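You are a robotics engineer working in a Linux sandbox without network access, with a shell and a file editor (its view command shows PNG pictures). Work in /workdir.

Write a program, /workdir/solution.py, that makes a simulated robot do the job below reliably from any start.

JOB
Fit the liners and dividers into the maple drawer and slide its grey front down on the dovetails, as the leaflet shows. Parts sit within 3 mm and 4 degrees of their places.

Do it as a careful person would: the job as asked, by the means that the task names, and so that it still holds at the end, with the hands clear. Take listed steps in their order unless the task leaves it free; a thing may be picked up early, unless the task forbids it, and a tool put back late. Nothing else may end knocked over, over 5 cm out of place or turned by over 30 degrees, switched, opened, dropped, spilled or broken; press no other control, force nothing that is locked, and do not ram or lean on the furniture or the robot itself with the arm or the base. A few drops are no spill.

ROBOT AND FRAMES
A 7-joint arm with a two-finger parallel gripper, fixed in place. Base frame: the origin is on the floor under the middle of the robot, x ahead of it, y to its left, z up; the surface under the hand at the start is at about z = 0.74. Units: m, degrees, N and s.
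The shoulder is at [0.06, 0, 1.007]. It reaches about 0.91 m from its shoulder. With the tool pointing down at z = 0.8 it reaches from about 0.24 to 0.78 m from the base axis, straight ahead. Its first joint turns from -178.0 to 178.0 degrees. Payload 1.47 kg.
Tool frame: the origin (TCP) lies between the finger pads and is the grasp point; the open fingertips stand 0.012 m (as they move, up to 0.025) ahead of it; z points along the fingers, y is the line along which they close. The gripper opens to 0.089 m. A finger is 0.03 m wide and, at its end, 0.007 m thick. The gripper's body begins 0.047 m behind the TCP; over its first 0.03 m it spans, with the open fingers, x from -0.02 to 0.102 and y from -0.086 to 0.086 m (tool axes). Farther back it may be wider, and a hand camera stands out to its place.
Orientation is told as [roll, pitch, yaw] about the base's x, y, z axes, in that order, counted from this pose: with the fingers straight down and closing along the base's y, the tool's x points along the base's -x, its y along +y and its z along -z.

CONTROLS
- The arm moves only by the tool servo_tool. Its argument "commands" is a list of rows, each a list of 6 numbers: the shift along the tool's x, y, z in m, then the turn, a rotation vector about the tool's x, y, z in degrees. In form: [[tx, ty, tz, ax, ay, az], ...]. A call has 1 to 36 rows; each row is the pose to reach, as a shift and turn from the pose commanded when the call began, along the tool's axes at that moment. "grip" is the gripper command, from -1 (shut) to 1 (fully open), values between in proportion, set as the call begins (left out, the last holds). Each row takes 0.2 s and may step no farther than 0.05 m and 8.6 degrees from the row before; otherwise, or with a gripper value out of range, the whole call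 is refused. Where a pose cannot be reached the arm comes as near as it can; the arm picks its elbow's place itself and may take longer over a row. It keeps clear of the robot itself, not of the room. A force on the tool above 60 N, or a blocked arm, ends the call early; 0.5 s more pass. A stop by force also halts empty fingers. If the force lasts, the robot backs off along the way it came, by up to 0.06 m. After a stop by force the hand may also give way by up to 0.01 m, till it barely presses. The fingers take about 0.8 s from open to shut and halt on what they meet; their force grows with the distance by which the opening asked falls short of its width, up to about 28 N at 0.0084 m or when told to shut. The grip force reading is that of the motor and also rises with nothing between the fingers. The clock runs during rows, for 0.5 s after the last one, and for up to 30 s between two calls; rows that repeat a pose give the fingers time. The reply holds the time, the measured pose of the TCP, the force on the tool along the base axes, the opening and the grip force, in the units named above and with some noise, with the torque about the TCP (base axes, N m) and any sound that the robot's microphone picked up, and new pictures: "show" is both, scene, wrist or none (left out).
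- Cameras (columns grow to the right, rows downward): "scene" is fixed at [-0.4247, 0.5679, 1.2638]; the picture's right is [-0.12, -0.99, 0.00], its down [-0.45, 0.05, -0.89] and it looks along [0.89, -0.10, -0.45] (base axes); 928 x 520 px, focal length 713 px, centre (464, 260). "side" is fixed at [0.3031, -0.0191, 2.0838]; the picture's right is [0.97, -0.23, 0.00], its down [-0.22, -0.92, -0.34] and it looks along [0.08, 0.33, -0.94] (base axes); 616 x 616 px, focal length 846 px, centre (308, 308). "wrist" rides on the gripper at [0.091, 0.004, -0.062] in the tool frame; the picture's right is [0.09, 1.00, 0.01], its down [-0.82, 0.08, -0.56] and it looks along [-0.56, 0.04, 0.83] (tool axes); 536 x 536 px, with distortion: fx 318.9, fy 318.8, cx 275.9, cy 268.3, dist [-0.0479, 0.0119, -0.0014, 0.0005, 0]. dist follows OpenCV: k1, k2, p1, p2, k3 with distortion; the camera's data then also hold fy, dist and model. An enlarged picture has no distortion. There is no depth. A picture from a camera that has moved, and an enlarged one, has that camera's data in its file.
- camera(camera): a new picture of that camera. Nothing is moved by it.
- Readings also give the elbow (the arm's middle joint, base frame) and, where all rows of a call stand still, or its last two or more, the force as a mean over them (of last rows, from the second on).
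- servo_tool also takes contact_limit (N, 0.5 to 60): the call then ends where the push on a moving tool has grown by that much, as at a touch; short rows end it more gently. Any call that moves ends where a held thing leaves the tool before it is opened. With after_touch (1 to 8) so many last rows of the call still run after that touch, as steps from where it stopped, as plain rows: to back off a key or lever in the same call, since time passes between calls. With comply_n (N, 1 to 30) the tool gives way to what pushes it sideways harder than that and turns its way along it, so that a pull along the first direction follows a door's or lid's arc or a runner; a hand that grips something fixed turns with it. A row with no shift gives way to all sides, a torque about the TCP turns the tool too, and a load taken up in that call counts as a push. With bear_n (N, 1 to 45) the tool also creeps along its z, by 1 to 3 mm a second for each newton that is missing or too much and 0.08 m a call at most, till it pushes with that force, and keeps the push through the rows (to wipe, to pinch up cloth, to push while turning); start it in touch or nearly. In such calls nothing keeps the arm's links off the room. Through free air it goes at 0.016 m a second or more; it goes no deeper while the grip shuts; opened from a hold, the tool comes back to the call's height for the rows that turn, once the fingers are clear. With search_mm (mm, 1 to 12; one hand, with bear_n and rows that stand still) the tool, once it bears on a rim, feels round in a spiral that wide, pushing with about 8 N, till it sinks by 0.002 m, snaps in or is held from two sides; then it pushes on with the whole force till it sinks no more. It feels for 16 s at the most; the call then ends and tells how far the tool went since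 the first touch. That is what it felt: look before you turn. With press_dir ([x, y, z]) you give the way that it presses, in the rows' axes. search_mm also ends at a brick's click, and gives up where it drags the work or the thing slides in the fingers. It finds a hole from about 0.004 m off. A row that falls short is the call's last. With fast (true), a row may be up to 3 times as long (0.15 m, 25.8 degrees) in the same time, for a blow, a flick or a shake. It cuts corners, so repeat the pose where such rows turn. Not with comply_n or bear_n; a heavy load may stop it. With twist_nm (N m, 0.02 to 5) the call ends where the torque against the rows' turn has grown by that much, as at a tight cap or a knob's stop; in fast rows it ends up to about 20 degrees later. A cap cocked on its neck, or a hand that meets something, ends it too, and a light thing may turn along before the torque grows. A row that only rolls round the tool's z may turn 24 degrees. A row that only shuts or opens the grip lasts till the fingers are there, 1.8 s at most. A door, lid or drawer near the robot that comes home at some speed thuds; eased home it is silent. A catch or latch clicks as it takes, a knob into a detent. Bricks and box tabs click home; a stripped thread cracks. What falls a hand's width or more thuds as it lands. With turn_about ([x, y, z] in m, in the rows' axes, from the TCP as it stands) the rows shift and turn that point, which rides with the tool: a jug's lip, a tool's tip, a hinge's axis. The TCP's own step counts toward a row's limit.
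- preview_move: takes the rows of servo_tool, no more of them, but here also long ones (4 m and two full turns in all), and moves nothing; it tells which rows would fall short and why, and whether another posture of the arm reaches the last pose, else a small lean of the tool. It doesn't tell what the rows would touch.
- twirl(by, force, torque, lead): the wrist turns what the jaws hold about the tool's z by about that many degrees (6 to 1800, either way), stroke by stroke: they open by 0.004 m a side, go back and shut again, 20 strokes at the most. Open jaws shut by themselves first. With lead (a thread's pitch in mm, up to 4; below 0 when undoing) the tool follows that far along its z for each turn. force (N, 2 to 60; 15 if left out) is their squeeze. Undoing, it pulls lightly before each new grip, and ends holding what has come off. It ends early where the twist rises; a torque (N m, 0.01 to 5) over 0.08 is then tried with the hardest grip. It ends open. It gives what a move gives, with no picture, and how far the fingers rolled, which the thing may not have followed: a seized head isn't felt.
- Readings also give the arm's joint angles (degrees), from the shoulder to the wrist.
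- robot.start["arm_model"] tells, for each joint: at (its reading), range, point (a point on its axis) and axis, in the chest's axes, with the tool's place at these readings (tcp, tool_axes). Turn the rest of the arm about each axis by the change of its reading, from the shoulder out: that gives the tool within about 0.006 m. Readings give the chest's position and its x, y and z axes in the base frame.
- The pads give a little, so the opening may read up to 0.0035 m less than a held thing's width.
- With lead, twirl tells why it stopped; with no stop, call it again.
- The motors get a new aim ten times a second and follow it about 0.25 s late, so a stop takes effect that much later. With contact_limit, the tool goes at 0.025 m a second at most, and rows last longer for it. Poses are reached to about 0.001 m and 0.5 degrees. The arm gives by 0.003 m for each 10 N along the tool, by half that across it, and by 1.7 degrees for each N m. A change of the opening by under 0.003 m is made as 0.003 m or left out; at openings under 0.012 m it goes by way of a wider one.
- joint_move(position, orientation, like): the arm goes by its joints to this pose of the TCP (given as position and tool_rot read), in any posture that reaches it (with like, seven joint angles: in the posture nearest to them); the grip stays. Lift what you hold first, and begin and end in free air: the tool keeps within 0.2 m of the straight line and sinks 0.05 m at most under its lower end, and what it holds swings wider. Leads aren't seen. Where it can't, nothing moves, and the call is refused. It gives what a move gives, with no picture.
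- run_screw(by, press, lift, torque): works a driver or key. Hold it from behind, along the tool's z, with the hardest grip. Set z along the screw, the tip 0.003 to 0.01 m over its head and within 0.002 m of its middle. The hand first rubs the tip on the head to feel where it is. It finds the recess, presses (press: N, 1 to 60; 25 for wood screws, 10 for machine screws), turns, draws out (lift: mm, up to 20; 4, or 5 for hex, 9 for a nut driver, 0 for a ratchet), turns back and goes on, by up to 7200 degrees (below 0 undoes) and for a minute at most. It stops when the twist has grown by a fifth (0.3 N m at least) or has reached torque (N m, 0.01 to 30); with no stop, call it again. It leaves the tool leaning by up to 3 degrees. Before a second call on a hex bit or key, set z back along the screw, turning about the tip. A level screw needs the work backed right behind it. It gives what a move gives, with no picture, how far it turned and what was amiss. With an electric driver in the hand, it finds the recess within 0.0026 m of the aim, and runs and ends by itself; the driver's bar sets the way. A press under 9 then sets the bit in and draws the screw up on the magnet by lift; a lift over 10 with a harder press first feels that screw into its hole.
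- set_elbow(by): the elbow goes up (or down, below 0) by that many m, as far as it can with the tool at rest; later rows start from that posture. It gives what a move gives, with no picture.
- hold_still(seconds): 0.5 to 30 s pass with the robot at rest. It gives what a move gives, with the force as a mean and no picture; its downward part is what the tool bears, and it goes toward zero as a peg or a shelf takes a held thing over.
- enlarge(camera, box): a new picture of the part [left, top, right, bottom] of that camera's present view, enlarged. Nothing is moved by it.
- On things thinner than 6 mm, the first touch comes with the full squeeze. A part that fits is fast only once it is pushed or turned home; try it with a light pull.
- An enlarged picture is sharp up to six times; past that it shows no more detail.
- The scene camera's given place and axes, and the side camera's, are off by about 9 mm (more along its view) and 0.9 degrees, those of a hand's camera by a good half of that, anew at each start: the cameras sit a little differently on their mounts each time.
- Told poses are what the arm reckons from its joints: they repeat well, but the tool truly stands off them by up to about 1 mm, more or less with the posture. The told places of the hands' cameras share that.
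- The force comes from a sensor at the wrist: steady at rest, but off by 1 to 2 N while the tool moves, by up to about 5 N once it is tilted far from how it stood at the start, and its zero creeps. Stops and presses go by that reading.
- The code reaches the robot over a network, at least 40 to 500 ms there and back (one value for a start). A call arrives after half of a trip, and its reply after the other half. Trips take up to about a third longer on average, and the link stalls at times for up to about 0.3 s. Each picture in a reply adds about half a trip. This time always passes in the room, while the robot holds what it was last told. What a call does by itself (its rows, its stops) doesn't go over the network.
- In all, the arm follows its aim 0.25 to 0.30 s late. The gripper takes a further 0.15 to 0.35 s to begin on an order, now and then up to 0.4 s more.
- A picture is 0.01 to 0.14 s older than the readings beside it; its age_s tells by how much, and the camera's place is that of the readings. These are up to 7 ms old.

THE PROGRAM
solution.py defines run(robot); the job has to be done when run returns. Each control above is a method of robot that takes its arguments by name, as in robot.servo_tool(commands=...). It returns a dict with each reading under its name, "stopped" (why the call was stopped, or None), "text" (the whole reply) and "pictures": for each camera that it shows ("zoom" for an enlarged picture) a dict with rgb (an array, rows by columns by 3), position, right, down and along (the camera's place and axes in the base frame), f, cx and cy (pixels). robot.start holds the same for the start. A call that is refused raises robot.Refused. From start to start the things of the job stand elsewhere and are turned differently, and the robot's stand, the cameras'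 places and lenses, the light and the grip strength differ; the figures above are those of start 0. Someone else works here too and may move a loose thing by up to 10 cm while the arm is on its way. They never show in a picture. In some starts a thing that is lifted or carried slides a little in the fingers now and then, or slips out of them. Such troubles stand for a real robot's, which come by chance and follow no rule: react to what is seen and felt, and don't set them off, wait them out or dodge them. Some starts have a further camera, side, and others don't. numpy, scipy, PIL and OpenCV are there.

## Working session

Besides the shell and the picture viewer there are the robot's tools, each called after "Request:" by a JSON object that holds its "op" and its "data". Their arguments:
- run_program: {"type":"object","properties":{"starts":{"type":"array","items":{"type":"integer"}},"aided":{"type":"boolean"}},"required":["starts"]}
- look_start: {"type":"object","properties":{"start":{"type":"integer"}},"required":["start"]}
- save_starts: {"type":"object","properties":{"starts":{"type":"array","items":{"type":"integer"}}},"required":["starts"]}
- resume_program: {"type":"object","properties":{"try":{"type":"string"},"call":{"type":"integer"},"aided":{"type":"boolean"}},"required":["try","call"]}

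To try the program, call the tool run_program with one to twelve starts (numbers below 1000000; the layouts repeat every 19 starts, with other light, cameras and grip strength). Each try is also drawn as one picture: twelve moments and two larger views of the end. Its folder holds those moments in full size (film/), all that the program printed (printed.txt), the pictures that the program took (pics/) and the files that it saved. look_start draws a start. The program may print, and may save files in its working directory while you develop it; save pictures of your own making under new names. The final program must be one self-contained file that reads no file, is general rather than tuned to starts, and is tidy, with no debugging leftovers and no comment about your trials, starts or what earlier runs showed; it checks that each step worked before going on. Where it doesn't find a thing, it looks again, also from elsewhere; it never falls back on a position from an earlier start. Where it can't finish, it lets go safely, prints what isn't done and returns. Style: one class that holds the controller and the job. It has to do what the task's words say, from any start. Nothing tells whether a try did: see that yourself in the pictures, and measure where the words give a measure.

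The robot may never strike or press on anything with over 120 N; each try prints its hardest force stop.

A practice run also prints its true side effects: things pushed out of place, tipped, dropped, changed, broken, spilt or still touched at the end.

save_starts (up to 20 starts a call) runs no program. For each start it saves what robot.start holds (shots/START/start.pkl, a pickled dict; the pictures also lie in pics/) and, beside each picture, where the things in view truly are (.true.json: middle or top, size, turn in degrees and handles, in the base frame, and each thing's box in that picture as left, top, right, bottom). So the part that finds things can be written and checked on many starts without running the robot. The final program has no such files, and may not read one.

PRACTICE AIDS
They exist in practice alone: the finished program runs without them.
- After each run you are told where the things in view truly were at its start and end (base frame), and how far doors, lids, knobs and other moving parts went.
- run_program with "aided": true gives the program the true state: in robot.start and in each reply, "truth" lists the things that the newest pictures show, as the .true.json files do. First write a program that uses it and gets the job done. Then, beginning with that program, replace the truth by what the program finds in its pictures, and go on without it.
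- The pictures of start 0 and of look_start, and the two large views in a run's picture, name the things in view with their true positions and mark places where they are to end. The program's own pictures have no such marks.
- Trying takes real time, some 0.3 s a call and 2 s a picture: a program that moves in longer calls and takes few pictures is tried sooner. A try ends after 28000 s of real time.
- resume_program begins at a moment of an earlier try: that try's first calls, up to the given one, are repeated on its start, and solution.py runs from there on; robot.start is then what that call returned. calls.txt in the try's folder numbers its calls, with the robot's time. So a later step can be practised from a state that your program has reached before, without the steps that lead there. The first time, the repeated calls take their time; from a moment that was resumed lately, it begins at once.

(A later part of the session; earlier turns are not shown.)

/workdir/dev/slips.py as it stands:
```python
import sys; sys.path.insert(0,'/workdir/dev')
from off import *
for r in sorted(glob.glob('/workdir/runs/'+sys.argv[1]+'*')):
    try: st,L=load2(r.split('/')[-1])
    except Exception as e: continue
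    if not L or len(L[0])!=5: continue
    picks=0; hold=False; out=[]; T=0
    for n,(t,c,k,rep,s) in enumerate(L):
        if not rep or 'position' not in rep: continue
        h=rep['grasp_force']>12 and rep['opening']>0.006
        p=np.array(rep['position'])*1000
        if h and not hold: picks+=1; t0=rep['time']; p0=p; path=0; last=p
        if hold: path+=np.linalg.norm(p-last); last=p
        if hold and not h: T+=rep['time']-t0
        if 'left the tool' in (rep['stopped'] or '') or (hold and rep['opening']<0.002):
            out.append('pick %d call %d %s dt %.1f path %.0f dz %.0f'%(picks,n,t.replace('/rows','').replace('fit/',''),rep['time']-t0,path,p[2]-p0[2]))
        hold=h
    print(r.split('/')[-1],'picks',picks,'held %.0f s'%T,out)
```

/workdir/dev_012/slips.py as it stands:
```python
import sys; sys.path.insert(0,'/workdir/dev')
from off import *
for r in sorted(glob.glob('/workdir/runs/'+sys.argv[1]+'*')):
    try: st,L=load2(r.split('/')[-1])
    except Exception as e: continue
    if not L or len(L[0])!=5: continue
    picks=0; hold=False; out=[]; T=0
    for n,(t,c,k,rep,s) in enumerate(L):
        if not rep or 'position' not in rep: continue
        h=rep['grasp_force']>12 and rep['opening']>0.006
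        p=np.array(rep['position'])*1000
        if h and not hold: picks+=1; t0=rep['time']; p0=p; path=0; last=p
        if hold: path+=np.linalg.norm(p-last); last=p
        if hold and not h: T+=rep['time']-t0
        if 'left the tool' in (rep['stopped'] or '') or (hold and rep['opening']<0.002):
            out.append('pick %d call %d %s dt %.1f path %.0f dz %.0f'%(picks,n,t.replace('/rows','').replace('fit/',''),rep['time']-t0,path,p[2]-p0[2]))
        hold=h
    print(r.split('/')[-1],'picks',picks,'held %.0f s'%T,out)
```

Request:
{"op": "run_program", "data": {"starts": [19,20,21,22,23,24,25,26,27,28,29,30], "aided": true}}

```text
start 19: the program ran to its end; ended at 937 s after 406 calls; force stops 0; side effects: none; picture: runs/015_start19/film.png
truly, at the start (base frame, m): open drawer shell middle [0.403, 0.441, 0.772], turned -40.0 degrees; grey drawer front middle [0.19, 0.721, 0.798], turned -139.0 degrees; side liner middle [0.595, 0.251, 0.771], turned -139.0 degrees; end liner middle [0.255, 0.645, 0.771], turned 41.0 degrees; side liner middle [0.307, 0.585, 0.771], turned -139.0 degrees; end liner middle [0.577, 0.29, 0.771], turned -139.0 degrees; long divider middle [0.543, 0.311, 0.771], turned 41.0 degrees; long divider middle [0.229, 0.675, 0.771], turned -139.0 degrees; long divider middle [0.621, 0.221, 0.771], turned -139.0 degrees; cross divider middle [0.281, 0.615, 0.771], turned -139.0 degrees; short divider middle [0.558, 0.101, 0.771], turned 41.0 degrees; short divider middle [0.616, 0.152, 0.771], turned 38.0 degrees; short divider middle [0.685, 0.211, 0.771], turned 41.0 degrees; short divider middle [0.749, 0.266, 0.771], turned 41.0 degrees
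truly, at the end (base frame, m): open drawer shell middle [0.402, 0.441, 0.772], turned -40.0 degrees; grey drawer front middle [0.31, 0.332, 0.792], turned -40.0 degrees; side liner middle [0.316, 0.52, 0.775], turned -130.0 degrees; end liner middle [0.472, 0.526, 0.775], turned 140.0 degrees; side liner middle [0.494, 0.369, 0.775], turned 50.0 degrees; end liner middle [0.336, 0.364, 0.775], turned -40.0 degrees; long divider middle [0.36, 0.483, 0.775], turned 50.0 degrees; long divider middle [0.449, 0.407, 0.775], turned 50.0 degrees; long divider middle [0.405, 0.445, 0.775], turned 50.0 degrees; cross divider middle [0.437, 0.485, 0.775], turned -40.0 degrees; short divider middle [0.427, 0.427, 0.775], turned -41.0 degrees; short divider middle [0.35, 0.425, 0.775], turned 140.0 degrees; short divider middle [0.338, 0.502, 0.775], turned 140.0 degrees; short divider middle [0.438, 0.349, 0.775], turned -40.0 degrees; drawer leaflet middle [0.631, 0.621, 0.873], turned -45.0 degrees

start 20: the program ran to its end; ended at 955 s after 443 calls; force stops 0; side effects: none; picture: runs/015_start20/film.png
truly, at the start (base frame, m): open drawer shell middle [0.387, 0.347, 0.764], turned -61.0 degrees; grey drawer front middle [0.184, 0.631, 0.789], turned -143.0 degrees; side liner middle [0.286, 0.497, 0.763], turned 37.0 degrees; end liner middle [0.241, 0.556, 0.763], turned 37.0 degrees; side liner middle [0.263, 0.527, 0.763], turned 37.0 degrees; end liner middle [0.219, 0.586, 0.763], turned 37.0 degrees; long divider middle [0.578, 0.112, 0.763], turned 37.0 degrees; long divider middle [0.533, 0.171, 0.763], turned 37.0 degrees; long divider middle [0.556, 0.141, 0.763], turned 37.0 degrees; cross divider middle [0.511, 0.2, 0.763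], turned 37.0 degrees; short divider middle [0.512, 0.004, 0.763], turned 37.0 degrees; short divider middle [0.575, 0.051, 0.763], turned 37.0 degrees; short divider middle [0.638, 0.099, 0.763], turned 37.0 degrees; short divider middle [0.7, 0.146, 0.763], turned 37.0 degrees; black lead middle [0.622, -0.104, 0.737]; black lead plug middle [0.656, -0.046, 0.74], turned -84.0 degrees
truly, at the end (base frame, m): open drawer shell middle [0.387, 0.347, 0.764], turned -61.0 degrees; grey drawer front middle [0.27, 0.282, 0.783], turned -61.0 degrees; side liner middle [0.338, 0.445, 0.767], turned -151.0 degrees; end liner middle [0.304, 0.301, 0.767], turned -61.0 degrees; side liner middle [0.443, 0.253, 0.767], turned 29.0 degrees; end liner middle [0.477, 0.397, 0.767], turned 119.0 degrees; long divider middle [0.417, 0.301, 0.767], turned 29.0 degrees; long divider middle [0.365, 0.397, 0.767], turned 29.0 degrees; long divider middle [0.391, 0.349, 0.767], turned 29.0 degrees; cross divider middle [0.433, 0.372, 0.767], turned 119.0 degrees; short divider middle [0.388, 0.254, 0.767], turned -61.0 degrees; short divider middle [0.404, 0.326, 0.767], turned 119.0 degrees; short divider middle [0.335, 0.35, 0.767], turned 119.0 degrees; short divider middle [0.351, 0.421, 0.767], turned 119.0 degrees; drawer leaflet middle [0.6, 0.517, 0.867], turned -59.0 degrees

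start 21: the program ran to its end; ended at 1107 s after 473 calls; force stops 0; side effects: none; picture: runs/015_start21/film.png
truly, at the start (base frame, m): open drawer shell middle [0.36, 0.17, 0.763], turned 17.0 degrees; grey drawer front middle [0.326, 0.522, 0.788], turned -168.0 degrees; side liner middle [0.361, 0.354, 0.762], turned 12.0 degrees; end liner middle [0.345, 0.428, 0.762], turned 12.0 degrees; side liner middle [0.338, 0.465, 0.762], turned 12.0 degrees; end liner middle [0.353, 0.391, 0.762], turned 12.0 degrees; long divider middle [0.436, -0.008, 0.762], turned 12.0 degrees; long divider middle [0.444, -0.045, 0.762], turned 12.0 degrees; long divider middle [0.452, -0.082, 0.762], turned 12.0 degrees; cross divider middle [0.459, -0.118, 0.762], turned 12.0 degrees; short divider middle [0.352, -0.189, 0.762], turned 12.0 degrees; short divider middle [0.43, -0.173, 0.762], turned 12.0 degrees; short divider middle [0.508, -0.156, 0.762], turned 12.0 degrees; short divider middle [0.587, -0.14, 0.762], turned 12.0 degrees
truly, at the end (base frame, m): open drawer shell middle [0.36, 0.168, 0.763], turned 17.0 degrees; grey drawer front middle [0.399, 0.038, 0.782], turned 17.0 degrees; side liner middle [0.252, 0.14, 0.766], turned -73.0 degrees; end liner middle [0.33, 0.269, 0.766], turned -163.0 degrees; side liner middle [0.465, 0.204, 0.766], turned 107.0 degrees; end liner middle [0.389, 0.076, 0.766], turned 17.0 degrees; long divider middle [0.413, 0.188, 0.766], turned 107.0 degrees; long divider middle [0.359, 0.172, 0.766], turned 107.0 degrees; long divider middle [0.306, 0.156, 0.766], turned 107.0 degrees; cross divider middle [0.345, 0.219, 0.766], turned 17.0 degrees; short divider middle [0.453, 0.15, 0.766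], turned -164.0 degrees; short divider middle [0.386, 0.18, 0.766], turned -163.0 degrees; short divider middle [0.347, 0.118, 0.766], turned 17.0 degrees; short divider middle [0.279, 0.148, 0.766], turned -163.0 degrees; drawer leaflet middle [0.677, 0.192, 0.865], turned -77.0 degrees

start 22: the program ran to its end; ended at 1173 s after 494 calls; force stops 0; side effects: none; picture: runs/015_start22/film.png
truly, at the start (base frame, m): open drawer shell middle [0.411, 0.283, 0.767], turned 99.0 degrees; grey drawer front middle [0.36, 0.619, 0.792], turned -165.0 degrees; side liner middle [0.376, 0.562, 0.766], turned 15.0 degrees; end liner middle [0.53, -0.015, 0.766], turned -165.0 degrees; side liner middle [0.386, 0.525, 0.766], turned -165.0 degrees; end liner middle [0.5, 0.096, 0.766], turned -165.0 degrees; long divider middle [0.405, 0.451, 0.766], turned -165.0 degrees; long divider middle [0.395, 0.488, 0.766], turned -165.0 degrees; long divider middle [0.51, 0.059, 0.766], turned 15.0 degrees; cross divider middle [0.52, 0.022, 0.766], turned -165.0 degrees; short divider middle [0.425, -0.093, 0.766], turned 15.0 degrees; short divider middle [0.503, -0.072, 0.766], turned 15.0 degrees; short divider middle [0.582, -0.051, 0.766], turned 15.0 degrees; short divider middle [0.656, -0.031, 0.766], turned 17.0 degrees; black lead middle [0.478, -0.207, 0.738]; black lead plug middle [0.592, -0.21, 0.742], turned -104.0 degrees
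truly, at the end (base frame, m): open drawer shell middle [0.411, 0.281, 0.767], turned 99.0 degrees; grey drawer front middle [0.548, 0.303, 0.786], turned 99.0 degrees; side liner middle [0.39, 0.392, 0.769], turned -171.0 degrees; end liner middle [0.306, 0.265, 0.769], turned -81.0 degrees; side liner middle [0.425, 0.169, 0.769], turned 9.0 degrees; end liner middle [0.508, 0.297, 0.769], turned 99.0 degrees; long divider middle [0.417, 0.225, 0.769], turned -171.0 degrees; long divider middle [0.408, 0.281, 0.769], turned -171.0 degrees; long divider middle [0.399, 0.337, 0.769], turned -171.0 degrees; cross divider middle [0.358, 0.273, 0.769], turned -81.0 degrees; short divider middle [0.444, 0.373, 0.769], turned -81.0 degrees; short divider middle [0.404, 0.309, 0.769], turned -81.0 degrees; short divider middle [0.462, 0.261, 0.769], turned 99.0 degrees; short divider middle [0.421, 0.197, 0.769], turned 99.0 degrees; drawer leaflet middle [0.703, 0.412, 0.868], turned -76.0 degrees

start 23: the program ran to its end; ended at 972 s after 391 calls; force stops 0; side effects: none; picture: runs/015_start23/film.png
truly, at the start (base frame, m): open drawer shell middle [0.357, 0.48, 0.774], turned -29.0 degrees; grey drawer front middle [0.081, 0.7, 0.8], turned -123.0 degrees; side liner middle [0.222, 0.598, 0.773], turned 56.0 degrees; end liner middle [0.158, 0.641, 0.773], turned 56.0 degrees; side liner middle [0.19, 0.62, 0.773], turned 56.0 degrees; end liner middle [0.126, 0.662, 0.773], turned 56.0 degrees; long divider middle [0.528, 0.395, 0.773], turned 56.0 degrees; long divider middle [0.56, 0.374, 0.773], turned 56.0 degrees; long divider middle [0.592, 0.353, 0.773], turned 56.0 degrees; cross divider middle [0.624, 0.331, 0.773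], turned 56.0 degrees; short divider middle [0.596, 0.204, 0.773], turned 56.0 degrees; short divider middle [0.641, 0.272, 0.773], turned 56.0 degrees; short divider middle [0.686, 0.339, 0.773], turned 56.0 degrees; short divider middle [0.731, 0.407, 0.773], turned 56.0 degrees
truly, at the end (base frame, m): open drawer shell middle [0.357, 0.48, 0.774], turned -29.0 degrees; grey drawer front middle [0.291, 0.359, 0.794], turned -28.0 degrees; side liner middle [0.26, 0.538, 0.777], turned -119.0 degrees; end liner middle [0.31, 0.394, 0.777], turned -29.0 degrees; side liner middle [0.458, 0.43, 0.777], turned 61.0 degrees; end liner middle [0.407, 0.574, 0.777], turned 151.0 degrees; long divider middle [0.309, 0.511, 0.777], turned 61.0 degrees; long divider middle [0.359, 0.484, 0.777], turned 62.0 degrees; long divider middle [0.409, 0.457, 0.777], turned 62.0 degrees; cross divider middle [0.383, 0.528, 0.777], turned -28.0 degrees; short divider middle [0.31, 0.454, 0.777], turned -29.0 degrees; short divider middle [0.285, 0.524, 0.777], turned 152.0 degrees; short divider middle [0.384, 0.47, 0.777], turned -28.0 degrees; short divider middle [0.41, 0.4, 0.777], turned -29.0 degrees; drawer leaflet middle [0.585, 0.682, 0.876], turned -30.0 degrees

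start 24: the program ran to its end; ended at 979 s after 410 calls; force stops 0; side effects: none; picture: runs/015_start24/film.png
truly, at the start (base frame, m): open drawer shell middle [0.416, 0.03, 0.773], turned -84.0 degrees; grey drawer front middle [0.413, 0.393, 0.797], turned -172.0 degrees; side liner middle [0.436, 0.225, 0.772], turned 8.0 degrees; end liner middle [0.426, 0.299, 0.772], turned 8.0 degrees; side liner middle [0.431, 0.262, 0.772], turned 8.0 degrees; end liner middle [0.421, 0.336, 0.772], turned 8.0 degrees; long divider middle [0.485, -0.143, 0.772], turned 8.0 degrees; long divider middle [0.49, -0.18, 0.772], turned 8.0 degrees; long divider middle [0.495, -0.217, 0.772], turned 8.0 degrees; cross divider middle [0.5, -0.254, 0.772], turned 8.0 degrees; short divider middle [0.389, -0.316, 0.772], turned 8.0 degrees; short divider middle [0.468, -0.305, 0.772], turned 8.0 degrees; short divider middle [0.546, -0.295, 0.772], turned 8.0 degrees; short divider middle [0.618, -0.285, 0.772], turned 7.0 degrees; black lead plug middle [0.558, -0.429, 0.749], turned -92.0 degrees; black lead middle [0.448, -0.469, 0.745]
truly, at the end (base frame, m): open drawer shell middle [0.418, 0.03, 0.773], turned -85.0 degrees; grey drawer front middle [0.285, 0.018, 0.792], turned -85.0 degrees; side liner middle [0.433, -0.078, 0.775], turned 5.0 degrees; end liner middle [0.324, 0.022, 0.775], turned -84.0 degrees; side liner middle [0.412, 0.14, 0.775], turned -175.0 degrees; end liner middle [0.521, 0.04, 0.775], turned 95.0 degrees; long divider middle [0.428, -0.024, 0.775], turned 5.0 degrees; long divider middle [0.418, 0.086, 0.775], turned 5.0 degrees; long divider middle [0.423, 0.031, 0.775], turned 5.0 degrees; cross divider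 middle [0.471, 0.036, 0.775], turned -85.0 degrees; short divider middle [0.382, -0.055, 0.775], turned 95.0 degrees; short divider middle [0.426, 0.003, 0.775], turned -85.0 degrees; short divider middle [0.372, 0.054, 0.775], turned 95.0 degrees; short divider middle [0.415, 0.112, 0.775], turned 95.0 degrees; drawer leaflet middle [0.704, 0.107, 0.875], turned -79.0 degrees

start 25: the program ran to its end; ended at 1194 s after 569 calls; force stops 0; side effects: none; picture: runs/015_start25/film.png
truly, at the start (base frame, m): open drawer shell middle [0.412, -0.026, 0.771], turned 174.0 degrees; grey drawer front middle [0.504, 0.334, 0.796], turned 169.0 degrees; side liner middle [0.469, 0.161, 0.77], turned -11.0 degrees; end liner middle [0.492, 0.275, 0.77], turned -11.0 degrees; side liner middle [0.484, 0.237, 0.77], turned 169.0 degrees; end liner middle [0.374, -0.311, 0.77], turned -11.0 degrees; long divider middle [0.397, -0.197, 0.77], turned -11.0 degrees; long divider middle [0.389, -0.235, 0.77], turned -11.0 degrees; long divider middle [0.382, -0.273, 0.77], turned -11.0 degrees; cross divider middle [0.477, 0.199, 0.77], turned 169.0 degrees; short divider middle [0.244, -0.334, 0.77], turned -11.0 degrees; short divider middle [0.324, -0.35, 0.77], turned -11.0 degrees; short divider middle [0.405, -0.367, 0.77], turned -11.0 degrees; short divider middle [0.497, -0.385, 0.77], turned -13.0 degrees; drawer leaflet middle [0.679, -0.031, 0.872], turned -102.0 degrees
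truly, at the end (base frame, m): open drawer shell middle [0.412, -0.026, 0.771], turned 174.0 degrees; grey drawer front middle [0.425, 0.112, 0.79], turned 174.0 degrees; side liner middle [0.525, -0.042, 0.773], turned 84.0 degrees; end liner middle [0.401, -0.134, 0.773], turned -6.0 degrees; side liner middle [0.297, -0.02, 0.773], turned -96.0 degrees; end liner middle [0.422, 0.072, 0.773], turned 174.0 degrees; long divider middle [0.355, -0.026, 0.773], turned -96.0 degrees; long divider middle [0.412, -0.031, 0.773], turned -96.0 degrees; long divider middle [0.468, -0.037, 0.773], turned -96.0 degrees; cross divider middle [0.407, -0.082, 0.773], turned 174.0 degrees; short divider middle [0.331, 0.027, 0.773], turned 174.0 degrees; short divider middle [0.384, -0.029, 0.773], turned 174.0 degrees; short divider middle [0.445, 0.017, 0.773], turned -5.0 degrees; short divider middle [0.497, -0.04, 0.773], turned -6.0 degrees; drawer leaflet middle [0.679, -0.031, 0.872], turned -102.0 degrees; black lead plug middle [0.325, -0.417, 0.745], turned -81.0 degrees

start 26: the program ran to its end; ended at 983 s after 424 calls; force stops 0; side effects: none; picture: runs/015_start26/film.png
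truly, at the start (base frame, m): open drawer shell middle [0.484, 0.008, 0.779], turned -111.0 degrees; grey drawer front middle [0.538, 0.369, 0.805], turned 171.0 degrees; side liner middle [0.51, 0.198, 0.778], turned -9.0 degrees; end liner middle [0.523, 0.274, 0.778], turned -9.0 degrees; side liner middle [0.516, 0.236, 0.778], turned -9.0 degrees; end liner middle [0.529, 0.311, 0.778], turned -9.0 degrees; long divider middle [0.451, -0.165, 0.778], turned -9.0 degrees; long divider middle [0.445, -0.202, 0.778], turned -9.0 degrees; long divider middle [0.439, -0.24, 0.778], turned -9.0 degrees; cross divider middle [0.433, -0.278, 0.778], turned -9.0 degrees; short divider middle [0.305, -0.305, 0.778], turned -9.0 degrees; short divider middle [0.385, -0.318, 0.778], turned -9.0 degrees; short divider middle [0.465, -0.331, 0.778], turned -9.0 degrees; short divider middle [0.539, -0.344, 0.778], turned -10.0 degrees; drawer leaflet middle [0.732, -0.153, 0.881], turned -97.0 degrees
truly, at the end (base frame, m): open drawer shell middle [0.486, 0.008, 0.779], turned -110.0 degrees; grey drawer front middle [0.357, 0.056, 0.799], turned -110.0 degrees; side liner middle [0.53, 0.111, 0.782], turned 160.0 degrees; end liner middle [0.394, 0.042, 0.782], turned -110.0 degrees; side liner middle [0.451, -0.099, 0.782], turned -20.0 degrees; end liner middle [0.586, -0.029, 0.782], turned 70.0 degrees; long divider middle [0.471, -0.047, 0.782], turned -21.0 degrees; long divider middle [0.49, 0.006, 0.782], turned -20.0 degrees; long divider middle [0.51, 0.058, 0.782], turned -20.0 degrees; cross divider middle [0.537, -0.012, 0.782], turned 70.0 degrees; short divider middle [0.415, -0.056, 0.782], turned -111.0 degrees; short divider middle [0.481, -0.021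, 0.782], turned 70.0 degrees; short divider middle [0.454, 0.049, 0.782], turned 69.0 degrees; short divider middle [0.52, 0.085, 0.782], turned 70.0 degrees; drawer leaflet middle [0.732, -0.153, 0.881], turned -97.0 degrees

start 27: the program ran to its end; ended at 946 s after 433 calls; force stops 0; side effects: none; picture: runs/015_start27/film.png
truly, at the start (base frame, m): open drawer shell middle [0.339, 0.402, 0.778], turned 50.0 degrees; grey drawer front middle [0.181, 0.737, 0.798], turned 38.0 degrees; side liner middle [0.235, 0.539, 0.778], turned 38.0 degrees; end liner middle [0.188, 0.599, 0.778], turned 38.0 degrees; side liner middle [0.165, 0.629, 0.778], turned 38.0 degrees; end liner middle [0.212, 0.569, 0.778], turned 38.0 degrees; long divider middle [0.461, 0.248, 0.778], turned 38.0 degrees; long divider middle [0.485, 0.218, 0.778], turned 38.0 degrees; long divider middle [0.508, 0.188, 0.778], turned 38.0 degrees; cross divider middle [0.531, 0.158, 0.778], turned 38.0 degrees; short divider middle [0.465, 0.047, 0.778], turned 38.0 degrees; short divider middle [0.529, 0.096, 0.778], turned 38.0 degrees; short divider middle [0.599, 0.151, 0.778], turned 38.0 degrees; short divider middle [0.656, 0.195, 0.778], turned 38.0 degrees; drawer leaflet middle [0.541, 0.592, 0.881], turned -54.0 degrees
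truly, at the end (base frame, m): open drawer shell middle [0.339, 0.402, 0.778], turned 50.0 degrees; grey drawer front middle [0.443, 0.314, 0.798], turned 50.0 degrees; side liner middle [0.264, 0.318, 0.781], turned -40.0 degrees; end liner middle [0.258, 0.469, 0.781], turned -130.0 degrees; side liner middle [0.407, 0.49, 0.781], turned 140.0 degrees; end liner middle [0.414, 0.34, 0.781], turned 50.0 degrees; long divider middle [0.301, 0.361, 0.781], turned 140.0 degrees; long divider middle [0.336, 0.404, 0.781], turned 140.0 degrees; long divider middle [0.372, 0.447, 0.781], turned 140.0 degrees; cross divider middle [0.298, 0.435, 0.781], turned 50.0 degrees; short divider middle [0.428, 0.437, 0.781], turned -130.0 degrees; short divider middle [0.354, 0.425, 0.781], turned 50.0 degrees; short divider middle [0.356, 0.351, 0.781], turned 51.0 degrees; short divider middle [0.283, 0.339, 0.781], turned 50.0 degrees; drawer leaflet middle [0.652, 0.476, 0.881], turned -56.0 degrees

start 28: the program ran to its end; ended at 1025 s after 421 calls; force stops 0; side effects: none; picture: runs/015_start28/film.png
truly, at the start (base frame, m): open drawer shell middle [0.453, 0.035, 0.767], turned 87.0 degrees; grey drawer front middle [0.474, 0.384, 0.793], turned -180.0 degrees; side liner middle [0.474, 0.324, 0.766], turned 0.0 degrees; end liner middle [0.475, -0.157, 0.766], turned 0.0 degrees; side liner middle [0.474, 0.245, 0.766], turned 0.0 degrees; end liner middle [0.476, -0.276, 0.766], turned -180.0 degrees; long divider middle [0.474, 0.205, 0.766], turned 0.0 degrees; long divider middle [0.476, -0.197, 0.766], turned 0.0 degrees; long divider middle [0.474, 0.284, 0.766], turned 0.0 degrees; cross divider middle [0.476, -0.236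, 0.766], turned -180.0 degrees; short divider middle [0.351, -0.325, 0.766], turned 0.0 degrees; short divider middle [0.435, -0.325, 0.766], turned 0.0 degrees; short divider middle [0.518, -0.325, 0.766], turned 0.0 degrees; short divider middle [0.602, -0.325, 0.766], turned 0.0 degrees; black lead plug middle [0.456, -0.44, 0.741], turned -61.0 degrees; drawer leaflet middle [0.734, -0.036, 0.868], turned -84.0 degrees
truly, at the end (base frame, m): open drawer shell middle [0.454, 0.035, 0.767], turned 87.0 degrees; grey drawer front middle [0.595, 0.027, 0.787], turned 87.0 degrees; side liner middle [0.456, 0.152, 0.77], turned 177.0 degrees; end liner middle [0.555, 0.029, 0.77], turned 87.0 degrees; side liner middle [0.443, -0.081, 0.77], turned -3.0 degrees; end liner middle [0.344, 0.042, 0.77], turned -93.0 degrees; long divider middle [0.453, 0.093, 0.77], turned 176.0 degrees; long divider middle [0.45, 0.035, 0.77], turned 176.0 degrees; long divider middle [0.446, -0.023, 0.77], turned 177.0 degrees; cross divider middle [0.398, 0.039, 0.77], turned -93.0 degrees; short divider middle [0.506, 0.119, 0.77], turned -93.0 degrees; short divider middle [0.452, 0.064, 0.77], turned 87.0 degrees; short divider middle [0.5, 0.003, 0.77], turned 87.0 degrees; short divider middle [0.445, -0.052, 0.77], turned -93.0 degrees; drawer leaflet middle [0.734, -0.036, 0.868], turned -84.0 degrees

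start 29: the program ran to its end; ended at 943 s after 404 calls; force stops 0; side effects: none; picture: runs/015_start29/film.png
truly, at the start (base frame, m): open drawer shell middle [0.447, 0.253, 0.778], turned 98.0 degrees; grey drawer front middle [0.436, 0.597, 0.803], turned -167.0 degrees; side liner middle [0.476, 0.426, 0.777], turned 13.0 degrees; end liner middle [0.468, 0.464, 0.777], turned 13.0 degrees; side liner middle [0.56, 0.07, 0.777], turned -167.0 degrees; end liner middle [0.587, -0.043, 0.777], turned -167.0 degrees; long divider middle [0.459, 0.502, 0.777], turned -167.0 degrees; long divider middle [0.45, 0.539, 0.777], turned -167.0 degrees; long divider middle [0.578, -0.005, 0.777], turned 13.0 degrees; cross divider middle [0.569, 0.033, 0.777], turned 13.0 degrees; short divider middle [0.479, -0.118, 0.777], turned 13.0 degrees; short divider middle [0.555, -0.099, 0.777], turned 12.0 degrees; short divider middle [0.639, -0.08, 0.777], turned 13.0 degrees; short divider middle [0.719, -0.061, 0.777], turned 13.0 degrees; black lead middle [0.537, -0.205, 0.749]; black lead plug middle [0.652, -0.178, 0.753], turned -93.0 degrees
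truly, at the end (base frame, m): open drawer shell middle [0.448, 0.252, 0.778], turned 98.0 degrees; grey drawer front middle [0.586, 0.271, 0.798], turned 98.0 degrees; side liner middle [0.46, 0.138, 0.781], turned 8.0 degrees; end liner middle [0.546, 0.265, 0.781], turned 98.0 degrees; side liner middle [0.428, 0.364, 0.781], turned -172.0 degrees; end liner middle [0.341, 0.237, 0.781], turned -82.0 degrees; long divider middle [0.452, 0.194, 0.781], turned -172.0 degrees; long divider middle [0.436, 0.308, 0.781], turned -173.0 degrees; long divider middle [0.444, 0.251, 0.781], turned -172.0 degrees; cross divider middle [0.394, 0.244, 0.781], turned 98.0 degrees; short divider middle [0.483, 0.342, 0.781], turned -82.0 degrees; short divider middle [0.441, 0.28, 0.781], turned 98.0 degrees; short divider middle [0.498, 0.229, 0.781], turned 98.0 degrees; short divider middle [0.456, 0.166, 0.781], turned 98.0 degrees; drawer leaflet middle [0.767, 0.308, 0.879], turned -76.0 degrees

start 30: the program ran to its end; ended at 1070 s after 534 calls; force stops 0; side effects: none; picture: runs/015_start30/film.png
truly, at the start (base frame, m): open drawer shell middle [0.348, 0.308, 0.76], turned -46.0 degrees; grey drawer front middle [0.179, 0.591, 0.784], turned -143.0 degrees; side liner middle [0.281, 0.458, 0.759], turned 37.0 degrees; end liner middle [0.259, 0.487, 0.759], turned -143.0 degrees; side liner middle [0.531, 0.132, 0.759], turned -143.0 degrees; end liner middle [0.508, 0.162, 0.759], turned -143.0 degrees; long divider middle [0.236, 0.517, 0.759], turned 37.0 degrees; long divider middle [0.575, 0.074, 0.759], turned 37.0 degrees; long divider middle [0.553, 0.103, 0.759], turned 37.0 degrees; cross divider middle [0.214,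 0.546, 0.759], turned -143.0 degrees; short divider middle [0.515, -0.03, 0.759], turned 37.0 degrees; short divider middle [0.573, 0.013, 0.759], turned 37.0 degrees; short divider middle [0.635, 0.061, 0.759], turned 37.0 degrees; short divider middle [0.698, 0.109, 0.759], turned 37.0 degrees; drawer leaflet middle [0.583, 0.457, 0.863], turned -52.0 degrees
truly, at the end (base frame, m): open drawer shell middle [0.347, 0.308, 0.76], turned -46.0 degrees; grey drawer front middle [0.252, 0.216, 0.779], turned -46.0 degrees; side liner middle [0.426, 0.233, 0.763], turned 44.0 degrees; end liner middle [0.422, 0.38, 0.763], turned 134.0 degrees; side liner middle [0.275, 0.39, 0.763], turned -136.0 degrees; end liner middle [0.279, 0.242, 0.763], turned -46.0 degrees; long divider middle [0.389, 0.272, 0.763], turned 44.0 degrees; long divider middle [0.351, 0.311, 0.763], turned 44.0 degrees; long divider middle [0.313, 0.35, 0.763], turned 44.0 degrees; cross divider middle [0.386, 0.345, 0.763], turned -46.0 degrees; short divider middle [0.373, 0.219, 0.763], turned -46.0 degrees; short divider middle [0.37, 0.292, 0.763], turned -46.0 degrees; short divider middle [0.298, 0.297, 0.763], turned 134.0 degrees; short divider middle [0.295, 0.37, 0.763], turned 134.0 degrees; drawer leaflet middle [0.583, 0.457, 0.863], turned -52.0 degrees
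```

```bash
cd /workdir; grep -c "^==" runs/015*/log.txt; grep -H "SETBACK\|Error\|REFUSED" runs/015*/log.txt | cut -c1-200; python3 dev/pecks.py 015; python3 dev/slips.py 015
```

```text
runs/015_start19/log.txt:13
runs/015_start20/log.txt:13
runs/015_start21/log.txt:13
runs/015_start22/log.txt:14
runs/015_start23/log.txt:13
runs/015_start24/log.txt:13
runs/015_start25/log.txt:15
runs/015_start26/log.txt:13
runs/015_start27/log.txt:13
runs/015_start28/log.txt:13
runs/015_start29/log.txt:13
runs/015_start30/log.txt:14
runs/015_start22/log.txt: SETBACK it would not go in 53.03234259265355 736.2
runs/015_start25/log.txt: SETBACK it slipped out of the fingers 33.47785472255032 269.0
runs/015_start25/log.txt: SETBACK it would not go in 71.49826537476338 544.0
runs/015_start30/log.txt: SETBACK it slipped out of the fingers 47.36604141885891 336.3
side liner 24 ok 24 tries [23  1] succ mean [ 0.1  -0.06 -0.01] sd [0.59 0.36 0.15] end -0.07 0.44 slid [4.  5.7 7.8]
end liner 24 ok 24 tries [24] succ mean [ 0.01  0.01 -0.03] sd [0.27 0.45 0.13] end -0.04 0.37 slid [ 2.9  4.1  5.5 13.1]
long divider 37 ok 36 tries [36] succ mean [ 0.15 -0.04 -0.  ] sd [0.47 0.35 0.14] end 0.02 0.33 slid [2.6 2.6 3.2 3.7 6.5 7.1]
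cross divider 13 ok 12 tries [11  0  0  0  0  0  1] succ mean [ 0.35 -0.11 -0.02] sd [0.38 0.22 0.1 ] end 0.08 0.17 slid [5.1]
short divider 48 ok 48 tries [48] succ mean [ 0.09 -0.05 -0.01] sd [0.45 0.33 0.11] end 0.01 0.48 slid [2.3 2.3 2.4 3.3 3.4 3.7 5.  5.2 6.7]
front 12 ok 12 tries [8 0 1 0 3] succ mean [ 0.23 -0.31  0.02] sd [0.38 0.32 0.12] end 0.41 0.68 slid []
015_start19 picks 13 held 502 s []
015_start20 picks 13 held 535 s []
015_start21 picks 13 held 622 s []
015_start22 picks 14 held 666 s []
015_start23 picks 13 held 506 s []
015_start24 picks 13 held 518 s []
015_start25 picks 15 held 690 s ['pick 3 call 118 pick/move dt 2.2 path 33 dz 33']
015_start26 picks 13 held 533 s []
015_start27 picks 13 held 520 s []
015_start28 picks 13 held 546 s []
015_start29 picks 13 held 500 s []
015_start30 picks 14 held 615 s ['pick 4 call 156 pick/move dt 3.0 path 48 dz 48']
```

View /workdir/runs/015_start30/film.png

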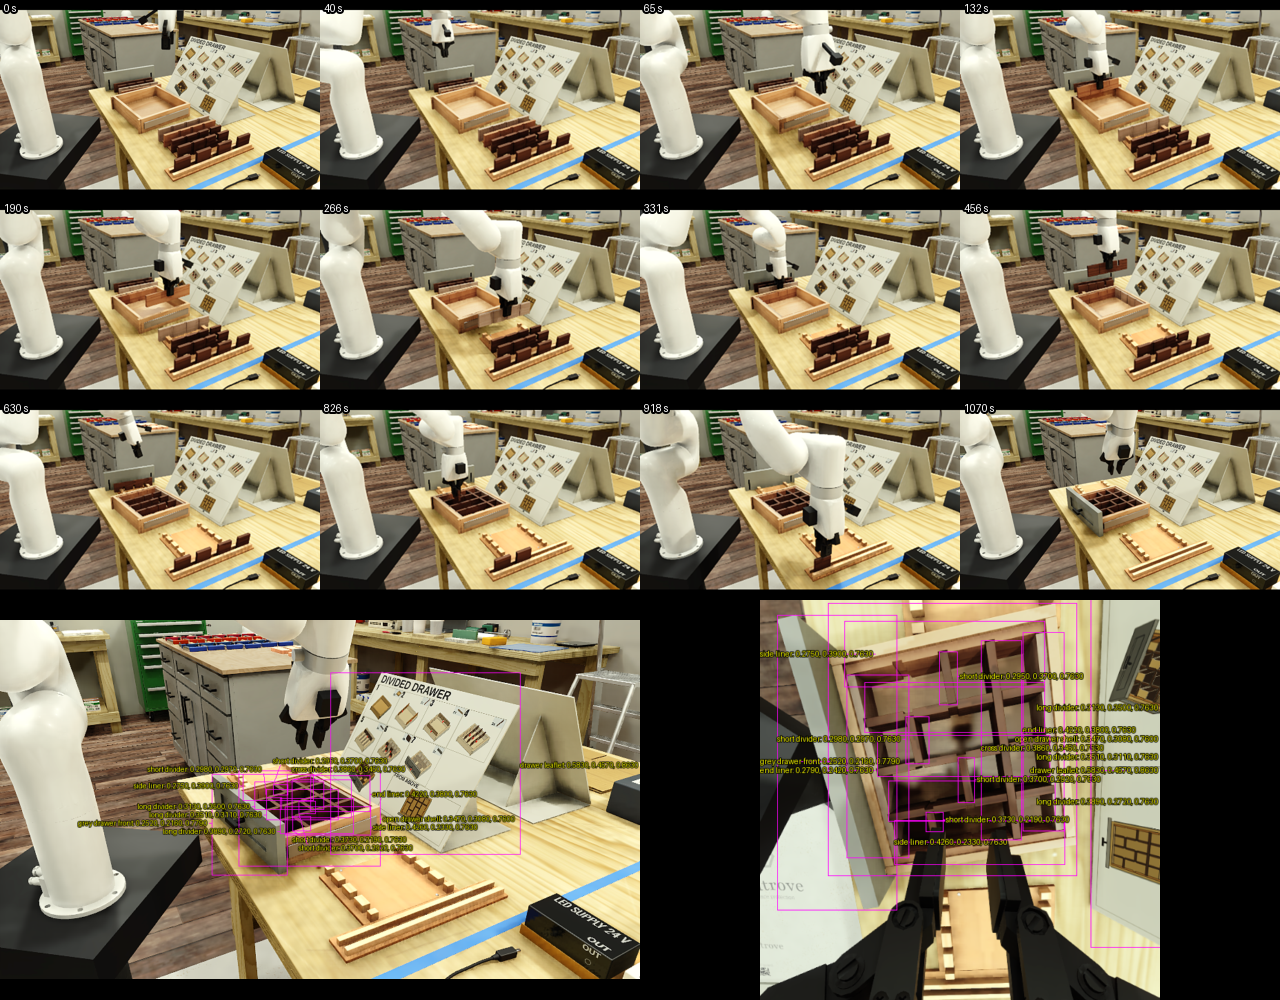

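```bash
cd /workdir; cp -r dev dev_015; grep -v "^     z" runs/015_start22/log.txt | awk '/== cross/,/== short/' | head -70; echo ------; grep -v "^     z" runs/015_start25/log.txt | awk '/== long/,/== cross/' | head -60
```

```text
== cross divider [ 0.03 -0.09 -0.02] from [  14.89 -281.29   -0.41   -0.38]
 end 0 0.37 0.67 y [-0.73  0.25] 1.0
 shut 9.700000000000001 20.9 [ 0.    0.19  0.21 -0.1   0.13  0.01] [-0.1  -0.   -0.17]
 square -0.7907480648141245 [-2.1  -0.7  10.5  -0.49  0.02 -0.13]
 align [ 0.19 -0.14  0.    0.02] 0.99 9.700000000000001
  try 2.33 -0.70 -0.04 up 47.0 at 0.38 True 9.700000000000001
  try 2.24 -0.58 -0.04 up 47.0 at 0.53 True 9.700000000000001
  try 2.57 -0.43 -0.04 up 46.9 at 1.33 True 9.700000000000001
  try 2.95 -0.44 -0.14 up 46.5 at 1.12 True 9.700000000000001
  try 1.88 -0.32 -0.04 up 46.8 at 0.43 True 9.700000000000001
  try 1.82 -0.11 -0.04 up 46.8 at 0.26 True 9.700000000000001
  try 1.65 -0.48 -0.04 up 46.6 at 0.28 True 9.700000000000001
  try 1.73 -0.60 -0.04 up 46.7 at 0.38 True 9.700000000000001
  try 1.78 -0.30 -0.04 up 46.7 at -0.22 True 9.700000000000001
  try 1.77 -0.40 -0.04 up 46.9 at 0.33 True 9.700000000000001
 SETBACK it would not go in 53.03234259265355 736.2
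 locate [-0.04 -0.36  0.   -0.27] 0.65 0.99
== cross divider [ 0.03 -0.09 -0.02] from [  14.84 -281.65   -0.41   -0.64]
 end 0 0.23 0.67 y [-0.82  0.37] 0.88
 shut 9.700000000000001 21.1 [-0.15  0.12  0.23 -0.03 -0.09  0.  ] [ 0.12 -0.   -0.07]
 square -1.090748064814079 [-1.   -1.    5.   -0.09  0.07  0.03]
 align [ 0.03 -0.12  0.    0.03] 1.0 9.700000000000001
  try 0.76 -0.02 -0.26 up -0.5 at -0.66 True 9.700000000000001
inspect [-0.56 -0.04  0.03] 1.0
    end liner [-0.73  0.53 -0.03] 1.0
    side liner [ 0.33  0.51 -0.06] 1.0
    cross divider [ 0.03 -0.52 -0.12] 1.0
    end liner [0.68 0.44 0.04] 1.0
    side liner [-0.44  0.33  0.01] 1.0
    long divider [-0.31 -0.42 -0.09] 1.0
    long divider [-0.43 -0.53 -0.03] 1.0
    long divider [-0.69 -0.86  0.03] 1.0
call 367 t 856.1 real 1128
== short divider [ 0.69 -0.51 -0.36] from [ 132.77 -369.17   -0.43    2.06]
------
== long divider [ 0.02 -0.31 -0.01] from [  -7.58 -243.24    0.57   -0.23]
 end 0 -0.15 0.67 y [0.05 0.04] 1.0
 shut 9.5 28.0 [ 0.09 -0.17  0.07  0.02  0.04  0.  ] [-0.18 -0.    0.4 ]
 align [ 0.25 -0.92  0.    0.03] 1.0 9.5
  try -0.59 0.94 0.15 up 62.7 at -0.11 True 9.5
  try -0.49 0.95 0.15 up 62.7 at -0.17 True 9.5
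  try -0.66 0.64 0.15 up 62.7 at 0.11 True 9.5
  try -0.44 0.45 0.15 up 63.3 at 0.15 True 9.5
  try -0.52 0.25 0.15 up 62.8 at -0.38 True 9.5
  try -0.44 0.45 0.15 up 63.2 at -0.02 True 9.5
  try -0.43 0.46 0.15 up 62.9 at -0.43 True 9.5
  try -0.22 0.27 0.15 up 63.8 at -0.12 True 9.5
  try -0.10 0.09 0.15 up 64.2 at -0.26 True 9.5
  try 0.31 0.02 0.15 up 64.9 at -0.82 True 9.5
 SETBACK it would not go in 71.49826537476338 544.0
 locate [ 2.91 -0.41  0.    0.22] 0.66 0.99
== long divider [ 0.02 -0.31 -0.01] from [  -4.68 -243.66    0.57   -0.01]
 end 0 0.13 0.67 y [-0.06  0.02] 1.0
 shut 9.5 27.4 [ 0.11 -0.07  0.16 -0.02 -0.05  0.  ] [-0.23 -0.    0.1 ]
 align [ 0.29 -0.54  0.   -0.  ] 1.0 9.5
  try 0.22 0.31 -0.22 up 0.6 at 0.83 True 9.5
inspect [ 0.33  0.13 -0.04] 1.0
    end liner [ 0.1   0.32 -0.09] 1.0
    side liner [-0.39  0.37 -0.09] 1.0
    end liner [-0.24  0.39  0.04] 1.0
    side liner [0.39 0.35 0.05] 1.0
    long divider [ 0.37 -0.1  -0.03] 1.0
call 304 t 630.6 real 828
== long divider [-0.04 -0.17 -0.04] from [  -7.48 -204.54    0.33   -0.24]
 end 0 0.07 0.67 y [0.04 0.02] 0.97
 shut 9.5 27.8 [-0.2   0.02  0.55 -0.02 -0.08  0.  ] [0.15 0.   0.24]
 align [-0.28 -0.72  0.    0.01] 1.0 9.5
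  try -0.29 0.53 0.04 up 0.2 at 1.02 True 9.5
inspect [-0.26 -0.2  -0.01] 1.0
    end liner [-0.17  0.46 -0.06] 1.0
    side liner [-0.35  0.45 -0.09] 1.0
    end liner [0.34 0.44 0.03] 1.0
    side liner [0.38 0.41 0.04] 1.0
    long divider [0.31 0.66 0.01] 0.97
    long divider [ 0.4  -0.13  0.04] 1.0
call 328 t 687.1 real 889
== long divider [-0.    0.26  0.05] from [  -7.43 -165.76    0.18   -0.28]
 end 0 0.14 0.67 y [0.26 0.04] 0.97
 shut 9.5 27.6 [-0.05  0.04  0.17  0.   -0.07  0.  ] [-0.52 -0.    0.49]
 align [ 0.03 -0.69  0.    0.02] 0.99 9.5
  try -0.18 0.82 0.06 up -0.1 at 1.11 True 9.5
inspect [0.07 0.07 0.03] 1.0
    end liner [-0.52  0.36 -0.02] 1.0
    side liner [-0.4   0.35 -0.08] 1.0
    end liner [0.64 0.38 0.01] 1.0
    side liner [0.39 0.3  0.06] 1.0
    long divider [0.26 0.6  0.04] 0.97
    long divider [0.36 0.19 0.08] 1.0
    long divider [-0.1   0.87  0.01] 0.99
call 350 t 740.9 real 946
== cross divider [ 0.31  0.09 -0.05] from [ -4.77 238.32   0.07  -0.21]
```

```bash
cd /workdir; awk '/== cross/,/SETBACK/' runs/015_start22/log.txt | head -60; echo -----; awk '/== long/,/SETBACK/' runs/015_start25/log.txt | head -50
```

```text
== cross divider [ 0.03 -0.09 -0.02] from [  14.89 -281.29   -0.41   -0.38]
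 end 0 0.37 0.67 y [-0.73  0.25] 1.0
     z -0.4 0 [ 0.03 -0.28 -0.04] [-0.05  0.01 -0.  ]
 shut 9.700000000000001 20.9 [ 0.    0.19  0.21 -0.1   0.13  0.01] [-0.1  -0.   -0.17]
     z 4.5 4 [ 0.82 -0.01 -0.64] [-0.02 -0.05  0.01]
     z 4.6 3 [ 0.4  -0.02 -0.58] [-0.02 -0.06  0.  ]
     z 4.3 2 [ 0.44 -0.27 -2.27] [-0.04 -0.13 -0.04]
     z 4.3 1 [ 0.32 -0.47 -3.49] [-0.03 -0.11  0.  ]
     z 4.2 0 [-0.33 -1.12 -5.46] [ 0.03 -0.17  0.02]
     z 4.2 0 [ -0.28  -2.37 -11.03] [ 0.04 -0.49  0.14]
 square -0.7907480648141245 [-2.1  -0.7  10.5  -0.49  0.02 -0.13]
 align [ 0.19 -0.14  0.    0.02] 0.99 9.700000000000001
     z 14.8 0 [ 0.35  0.51 -0.24] [ 0.04 -0.   -0.01]
     z 5.7 4 [ 0.29  0.2  -0.74] [-0.    0.01  0.  ]
  try 2.33 -0.70 -0.04 up 47.0 at 0.38 True 9.700000000000001
     z 5.8 4 [ 0.31  0.1  -0.94] [-0.01  0.03  0.  ]
  try 2.24 -0.58 -0.04 up 47.0 at 0.53 True 9.700000000000001
     z 5.7 4 [-0.09  0.04 -1.04] [-0.05  0.12  0.01]
  try 2.57 -0.43 -0.04 up 46.9 at 1.33 True 9.700000000000001
     z 5.7 4 [ 0.38  0.32 -0.54] [0.01 0.01 0.01]
     z 5.7 3 [ 0.38  0.18 -0.35] [-0.    0.03  0.01]
     z 5.4 2 [ 0.47  0.13 -1.58] [-0.    0.15  0.02]
  try 2.95 -0.44 -0.14 up 46.5 at 1.12 True 9.700000000000001
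     z 5.5 4 [ 0.11  0.07 -0.54] [-0.04  0.02  0.03]
     z 5.5 3 [ 0.24 -0.02 -0.48] [-0.07 -0.01  0.  ]
     z 5.5 2 [-0.36 -0.63 -2.35] [-0.04  0.04  0.  ]
  try 1.88 -0.32 -0.04 up 46.8 at 0.43 True 9.700000000000001
     z 5.5 4 [-0.11 -0.47 -1.34] [0. 0. 0.]
  try 1.82 -0.11 -0.04 up 46.8 at 0.26 True 9.700000000000001
     z 5.3 4 [ 0.12 -0.03 -0.94] [-0.05  0.    0.01]
  try 1.65 -0.48 -0.04 up 46.6 at 0.28 True 9.700000000000001
     z 5.4 4 [ 0.2   0.19 -0.24] [-0.04  0.02 -0.01]
     z 5.5 3 [ 0.17  0.15 -0.06] [-0.04  0.02  0.  ]
     z 5.5 2 [ 0.11  0.09 -0.06] [-0.05  0.03  0.  ]
     z 5.4 1 [-0.5  -0.6  -2.64] [-0.04  0.03  0.01]
  try 1.73 -0.60 -0.04 up 46.7 at 0.38 True 9.700000000000001
     z 5.4 4 [ 0.44  0.53 -0.94] [ 0.01 -0.05  0.01]
  try 1.78 -0.30 -0.04 up 46.7 at -0.22 True 9.700000000000001
     z 5.6 4 [ 0.1   0.17 -0.64] [-0.04  0.02  0.01]
     z 5.7 3 [ 0.1   0.16 -0.53] [-0.05  0.04  0.01]
     z 5.7 2 [ 0.04  0.08 -0.55] [-0.02  0.02  0.02]
     z 5.6 1 [-0.56 -0.56 -2.95] [ 0.02  0.02 -0.  ]
  try 1.77 -0.40 -0.04 up 46.9 at 0.33 True 9.700000000000001
 SETBACK it would not go in 53.03234259265355 736.2
== cross divider [ 0.03 -0.09 -0.02] from [  14.84 -281.65   -0.41   -0.64]
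 end 0 0.23 0.67 y [-0.82  0.37] 0.88
     z -0.3 0 [-0.17 -0.2  -0.11] [-0.05  0.05  0.  ]
 shut 9.700000000000001 21.1 [-0.15  0.12  0.23 -0.03 -0.09  0.  ] [ 0.12 -0.   -0.07]
     z 4.0 4 [ 0.46 -0.35 -1.08] [-0.08 -0.04 -0.02]
     z 4.0 3 [ 0.48 -0.31 -0.81] [-0.08 -0.02 -0.04]
     z 4.0 2 [-0.07 -1.05 -3.03] [-0.07 -0.13 -0.01]
     z 3.9 1 [-0.03 -0.92 -3.14] [-0.04 -0.08 -0.02]
     z 3.9 0 [ 0.01 -0.84 -3.17] [-0.06 -0.08 -0.02]
     z 4.0 4 [ 0.43 -0.77 -1.38] [-0.08 -0.   -0.04]
     z 4.0 3 [ 0.46 -0.81 -1.06] [-0.08 -0.07 -0.02]
     z 4.0 2 [-0.05 -1.25 -3.01] [-0.03 -0.06 -0.03]
     z 3.9 1 [ 0.02 -1.03 -3.13] [-0.05 -0.12 -0.02]
     z 3.9 0 [-0.56 -1.88 -5.18] [-0.04 -0.07 -0.02]
     z 3.9 0 [-0.43 -1.73 -5.27] [-0.02 -0.13 -0.02]
 square -1.090748064814079 [-1.   -1.    5.   -0.09  0.07  0.03]
-----
== long divider [ 0.02 -0.31 -0.01] from [  -7.58 -243.24    0.57   -0.23]
 end 0 -0.15 0.67 y [0.05 0.04] 1.0
     z 0.3 0 [ 0.2   0.   -0.03] [-0.01 -0.05 -0.01]
 shut 9.5 28.0 [ 0.09 -0.17  0.07  0.02  0.04  0.  ] [-0.18 -0.    0.4 ]
 align [ 0.25 -0.92  0.    0.03] 1.0 9.5
     z 22.3 4 [-0.19  0.04 -0.42] [ 0.02 -0.    0.01]
     z 22.5 3 [ 0.11  0.06 -0.4 ] [ 0.01 -0.    0.01]
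     z 22.5 2 [ 0.1   0.02 -0.44] [ 0.01 -0.    0.01]
     z 21.4 1 [-0.49 -0.19 -1.03] [ 0.02 -0.01 -0.02]
  try -0.59 0.94 0.15 up 62.7 at -0.11 True 9.5
     z 24.0 4 [ 0.08 -0.29  0.08] [-0.04  0.04 -0.  ]
     z 24.0 3 [ 0.27 -0.22 -0.09] [-0.02  0.02 -0.  ]
     z 22.8 2 [-0.07 -0.4  -0.35] [-0.03 -0.03 -0.01]
     z 22.8 1 [-0.26 -0.4  -0.34] [-0.01 -0.04 -0.  ]
     z 22.8 0 [-0.27 -0.37 -0.31] [-0.01 -0.02 -0.  ]
     z 22.3 4 [-0.41 -0.24 -0.12] [-0.03 -0.03  0.02]
     z 22.4 3 [-0.09 -0.09 -0.25] [-0.03 -0.02  0.01]
     z 22.4 2 [-0.05 -0.14 -0.27] [-0.02 -0.03  0.02]
     z 21.4 1 [-0.66 -0.17 -1.01] [-0.02 -0.02 -0.01]
  try -0.49 0.95 0.15 up 62.7 at -0.17 True 9.5
     z 22.2 4 [-0.17  0.24 -0.32] [ 0.02 -0.    0.01]
     z 22.4 3 [-0.06  0.09 -0.35] [ 0.02 -0.    0.  ]
     z 22.4 2 [-0.07  0.03 -0.36] [0.02 0.02 0.  ]
     z 21.4 1 [-0.8  -0.28 -0.93] [ 0.    0.01 -0.02]
  try -0.66 0.64 0.15 up 62.7 at 0.11 True 9.5
     z 24.0 4 [ 0.41 -0.02 -0.12] [ 0.01 -0.   -0.01]
     z 23.7 3 [ 0.3  -0.13 -0.24] [0. 0. 0.]
     z 23.4 2 [ 0.09 -0.16 -0.39] [0.   0.02 0.  ]
     z 23.2 1 [ 0.03 -0.18 -0.42] [ 0.01 -0.01  0.  ]
     z 22.0 0 [-0.84 -0.48 -0.81] [-0.02  0.01 -0.02]
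  try -0.44 0.45 0.15 up 63.3 at 0.15 True 9.5
     z 22.9 4 [ 0.11  0.01 -0.12] [0.   0.04 0.01]
     z 22.5 3 [ 0.2  -0.06 -0.25] [-0.01 -0.02  0.01]
     z 22.5 2 [ 0.2  -0.01 -0.2 ] [0.02 0.02 0.01]
     z 21.5 1 [-0.68 -0.24 -0.69] [-0.   -0.02 -0.01]
     z 21.5 0 [-1.12 -0.36 -0.78] [-0.   -0.03 -0.02]
  try -0.52 0.25 0.15 up 62.8 at -0.38 True 9.5
     z 23.6 4 [ 0.6  -0.14 -0.32] [-0.02 -0.04  0.01]
     z 23.1 3 [ 0.59 -0.14 -0.2 ] [-0.03 -0.03 -0.  ]
     z 22.5 2 [ 0.4  -0.18 -0.33] [-0.   -0.02  0.01]
     z 22.6 1 [ 0.27 -0.2  -0.31] [-0.03 -0.06  0.01]
     z 21.9 0 [-0.69 -0.17 -0.91] [ 0.02 -0.   -0.02]
  try -0.44 0.45 0.15 up 63.2 at -0.02 True 9.5
     z 24.3 4 [ 0.19 -0.2  -0.22] [-0.03  0.04 -0.  ]
     z 24.1 3 [ 0.3  -0.19 -0.2 ] [-0.01  0.   -0.  ]
     z 23.3 2 [ 0.18 -0.21 -0.28] [-0.02  0.04 -0.  ]
     z 23.0 1 [ 0.02 -0.17 -0.41] [-0.01  0.04 -0.  ]
     z 23.1 0 [-0.03 -0.18 -0.38] [-0.01  0.01 -0.  ]
     z 22.9 4 [ 0.61 -0.04 -0.12] [-0.   -0.02  0.01]
     z 22.5 3 [ 0.2  -0.15 -0.2 ] [-0.   -0.02  0.01]
```

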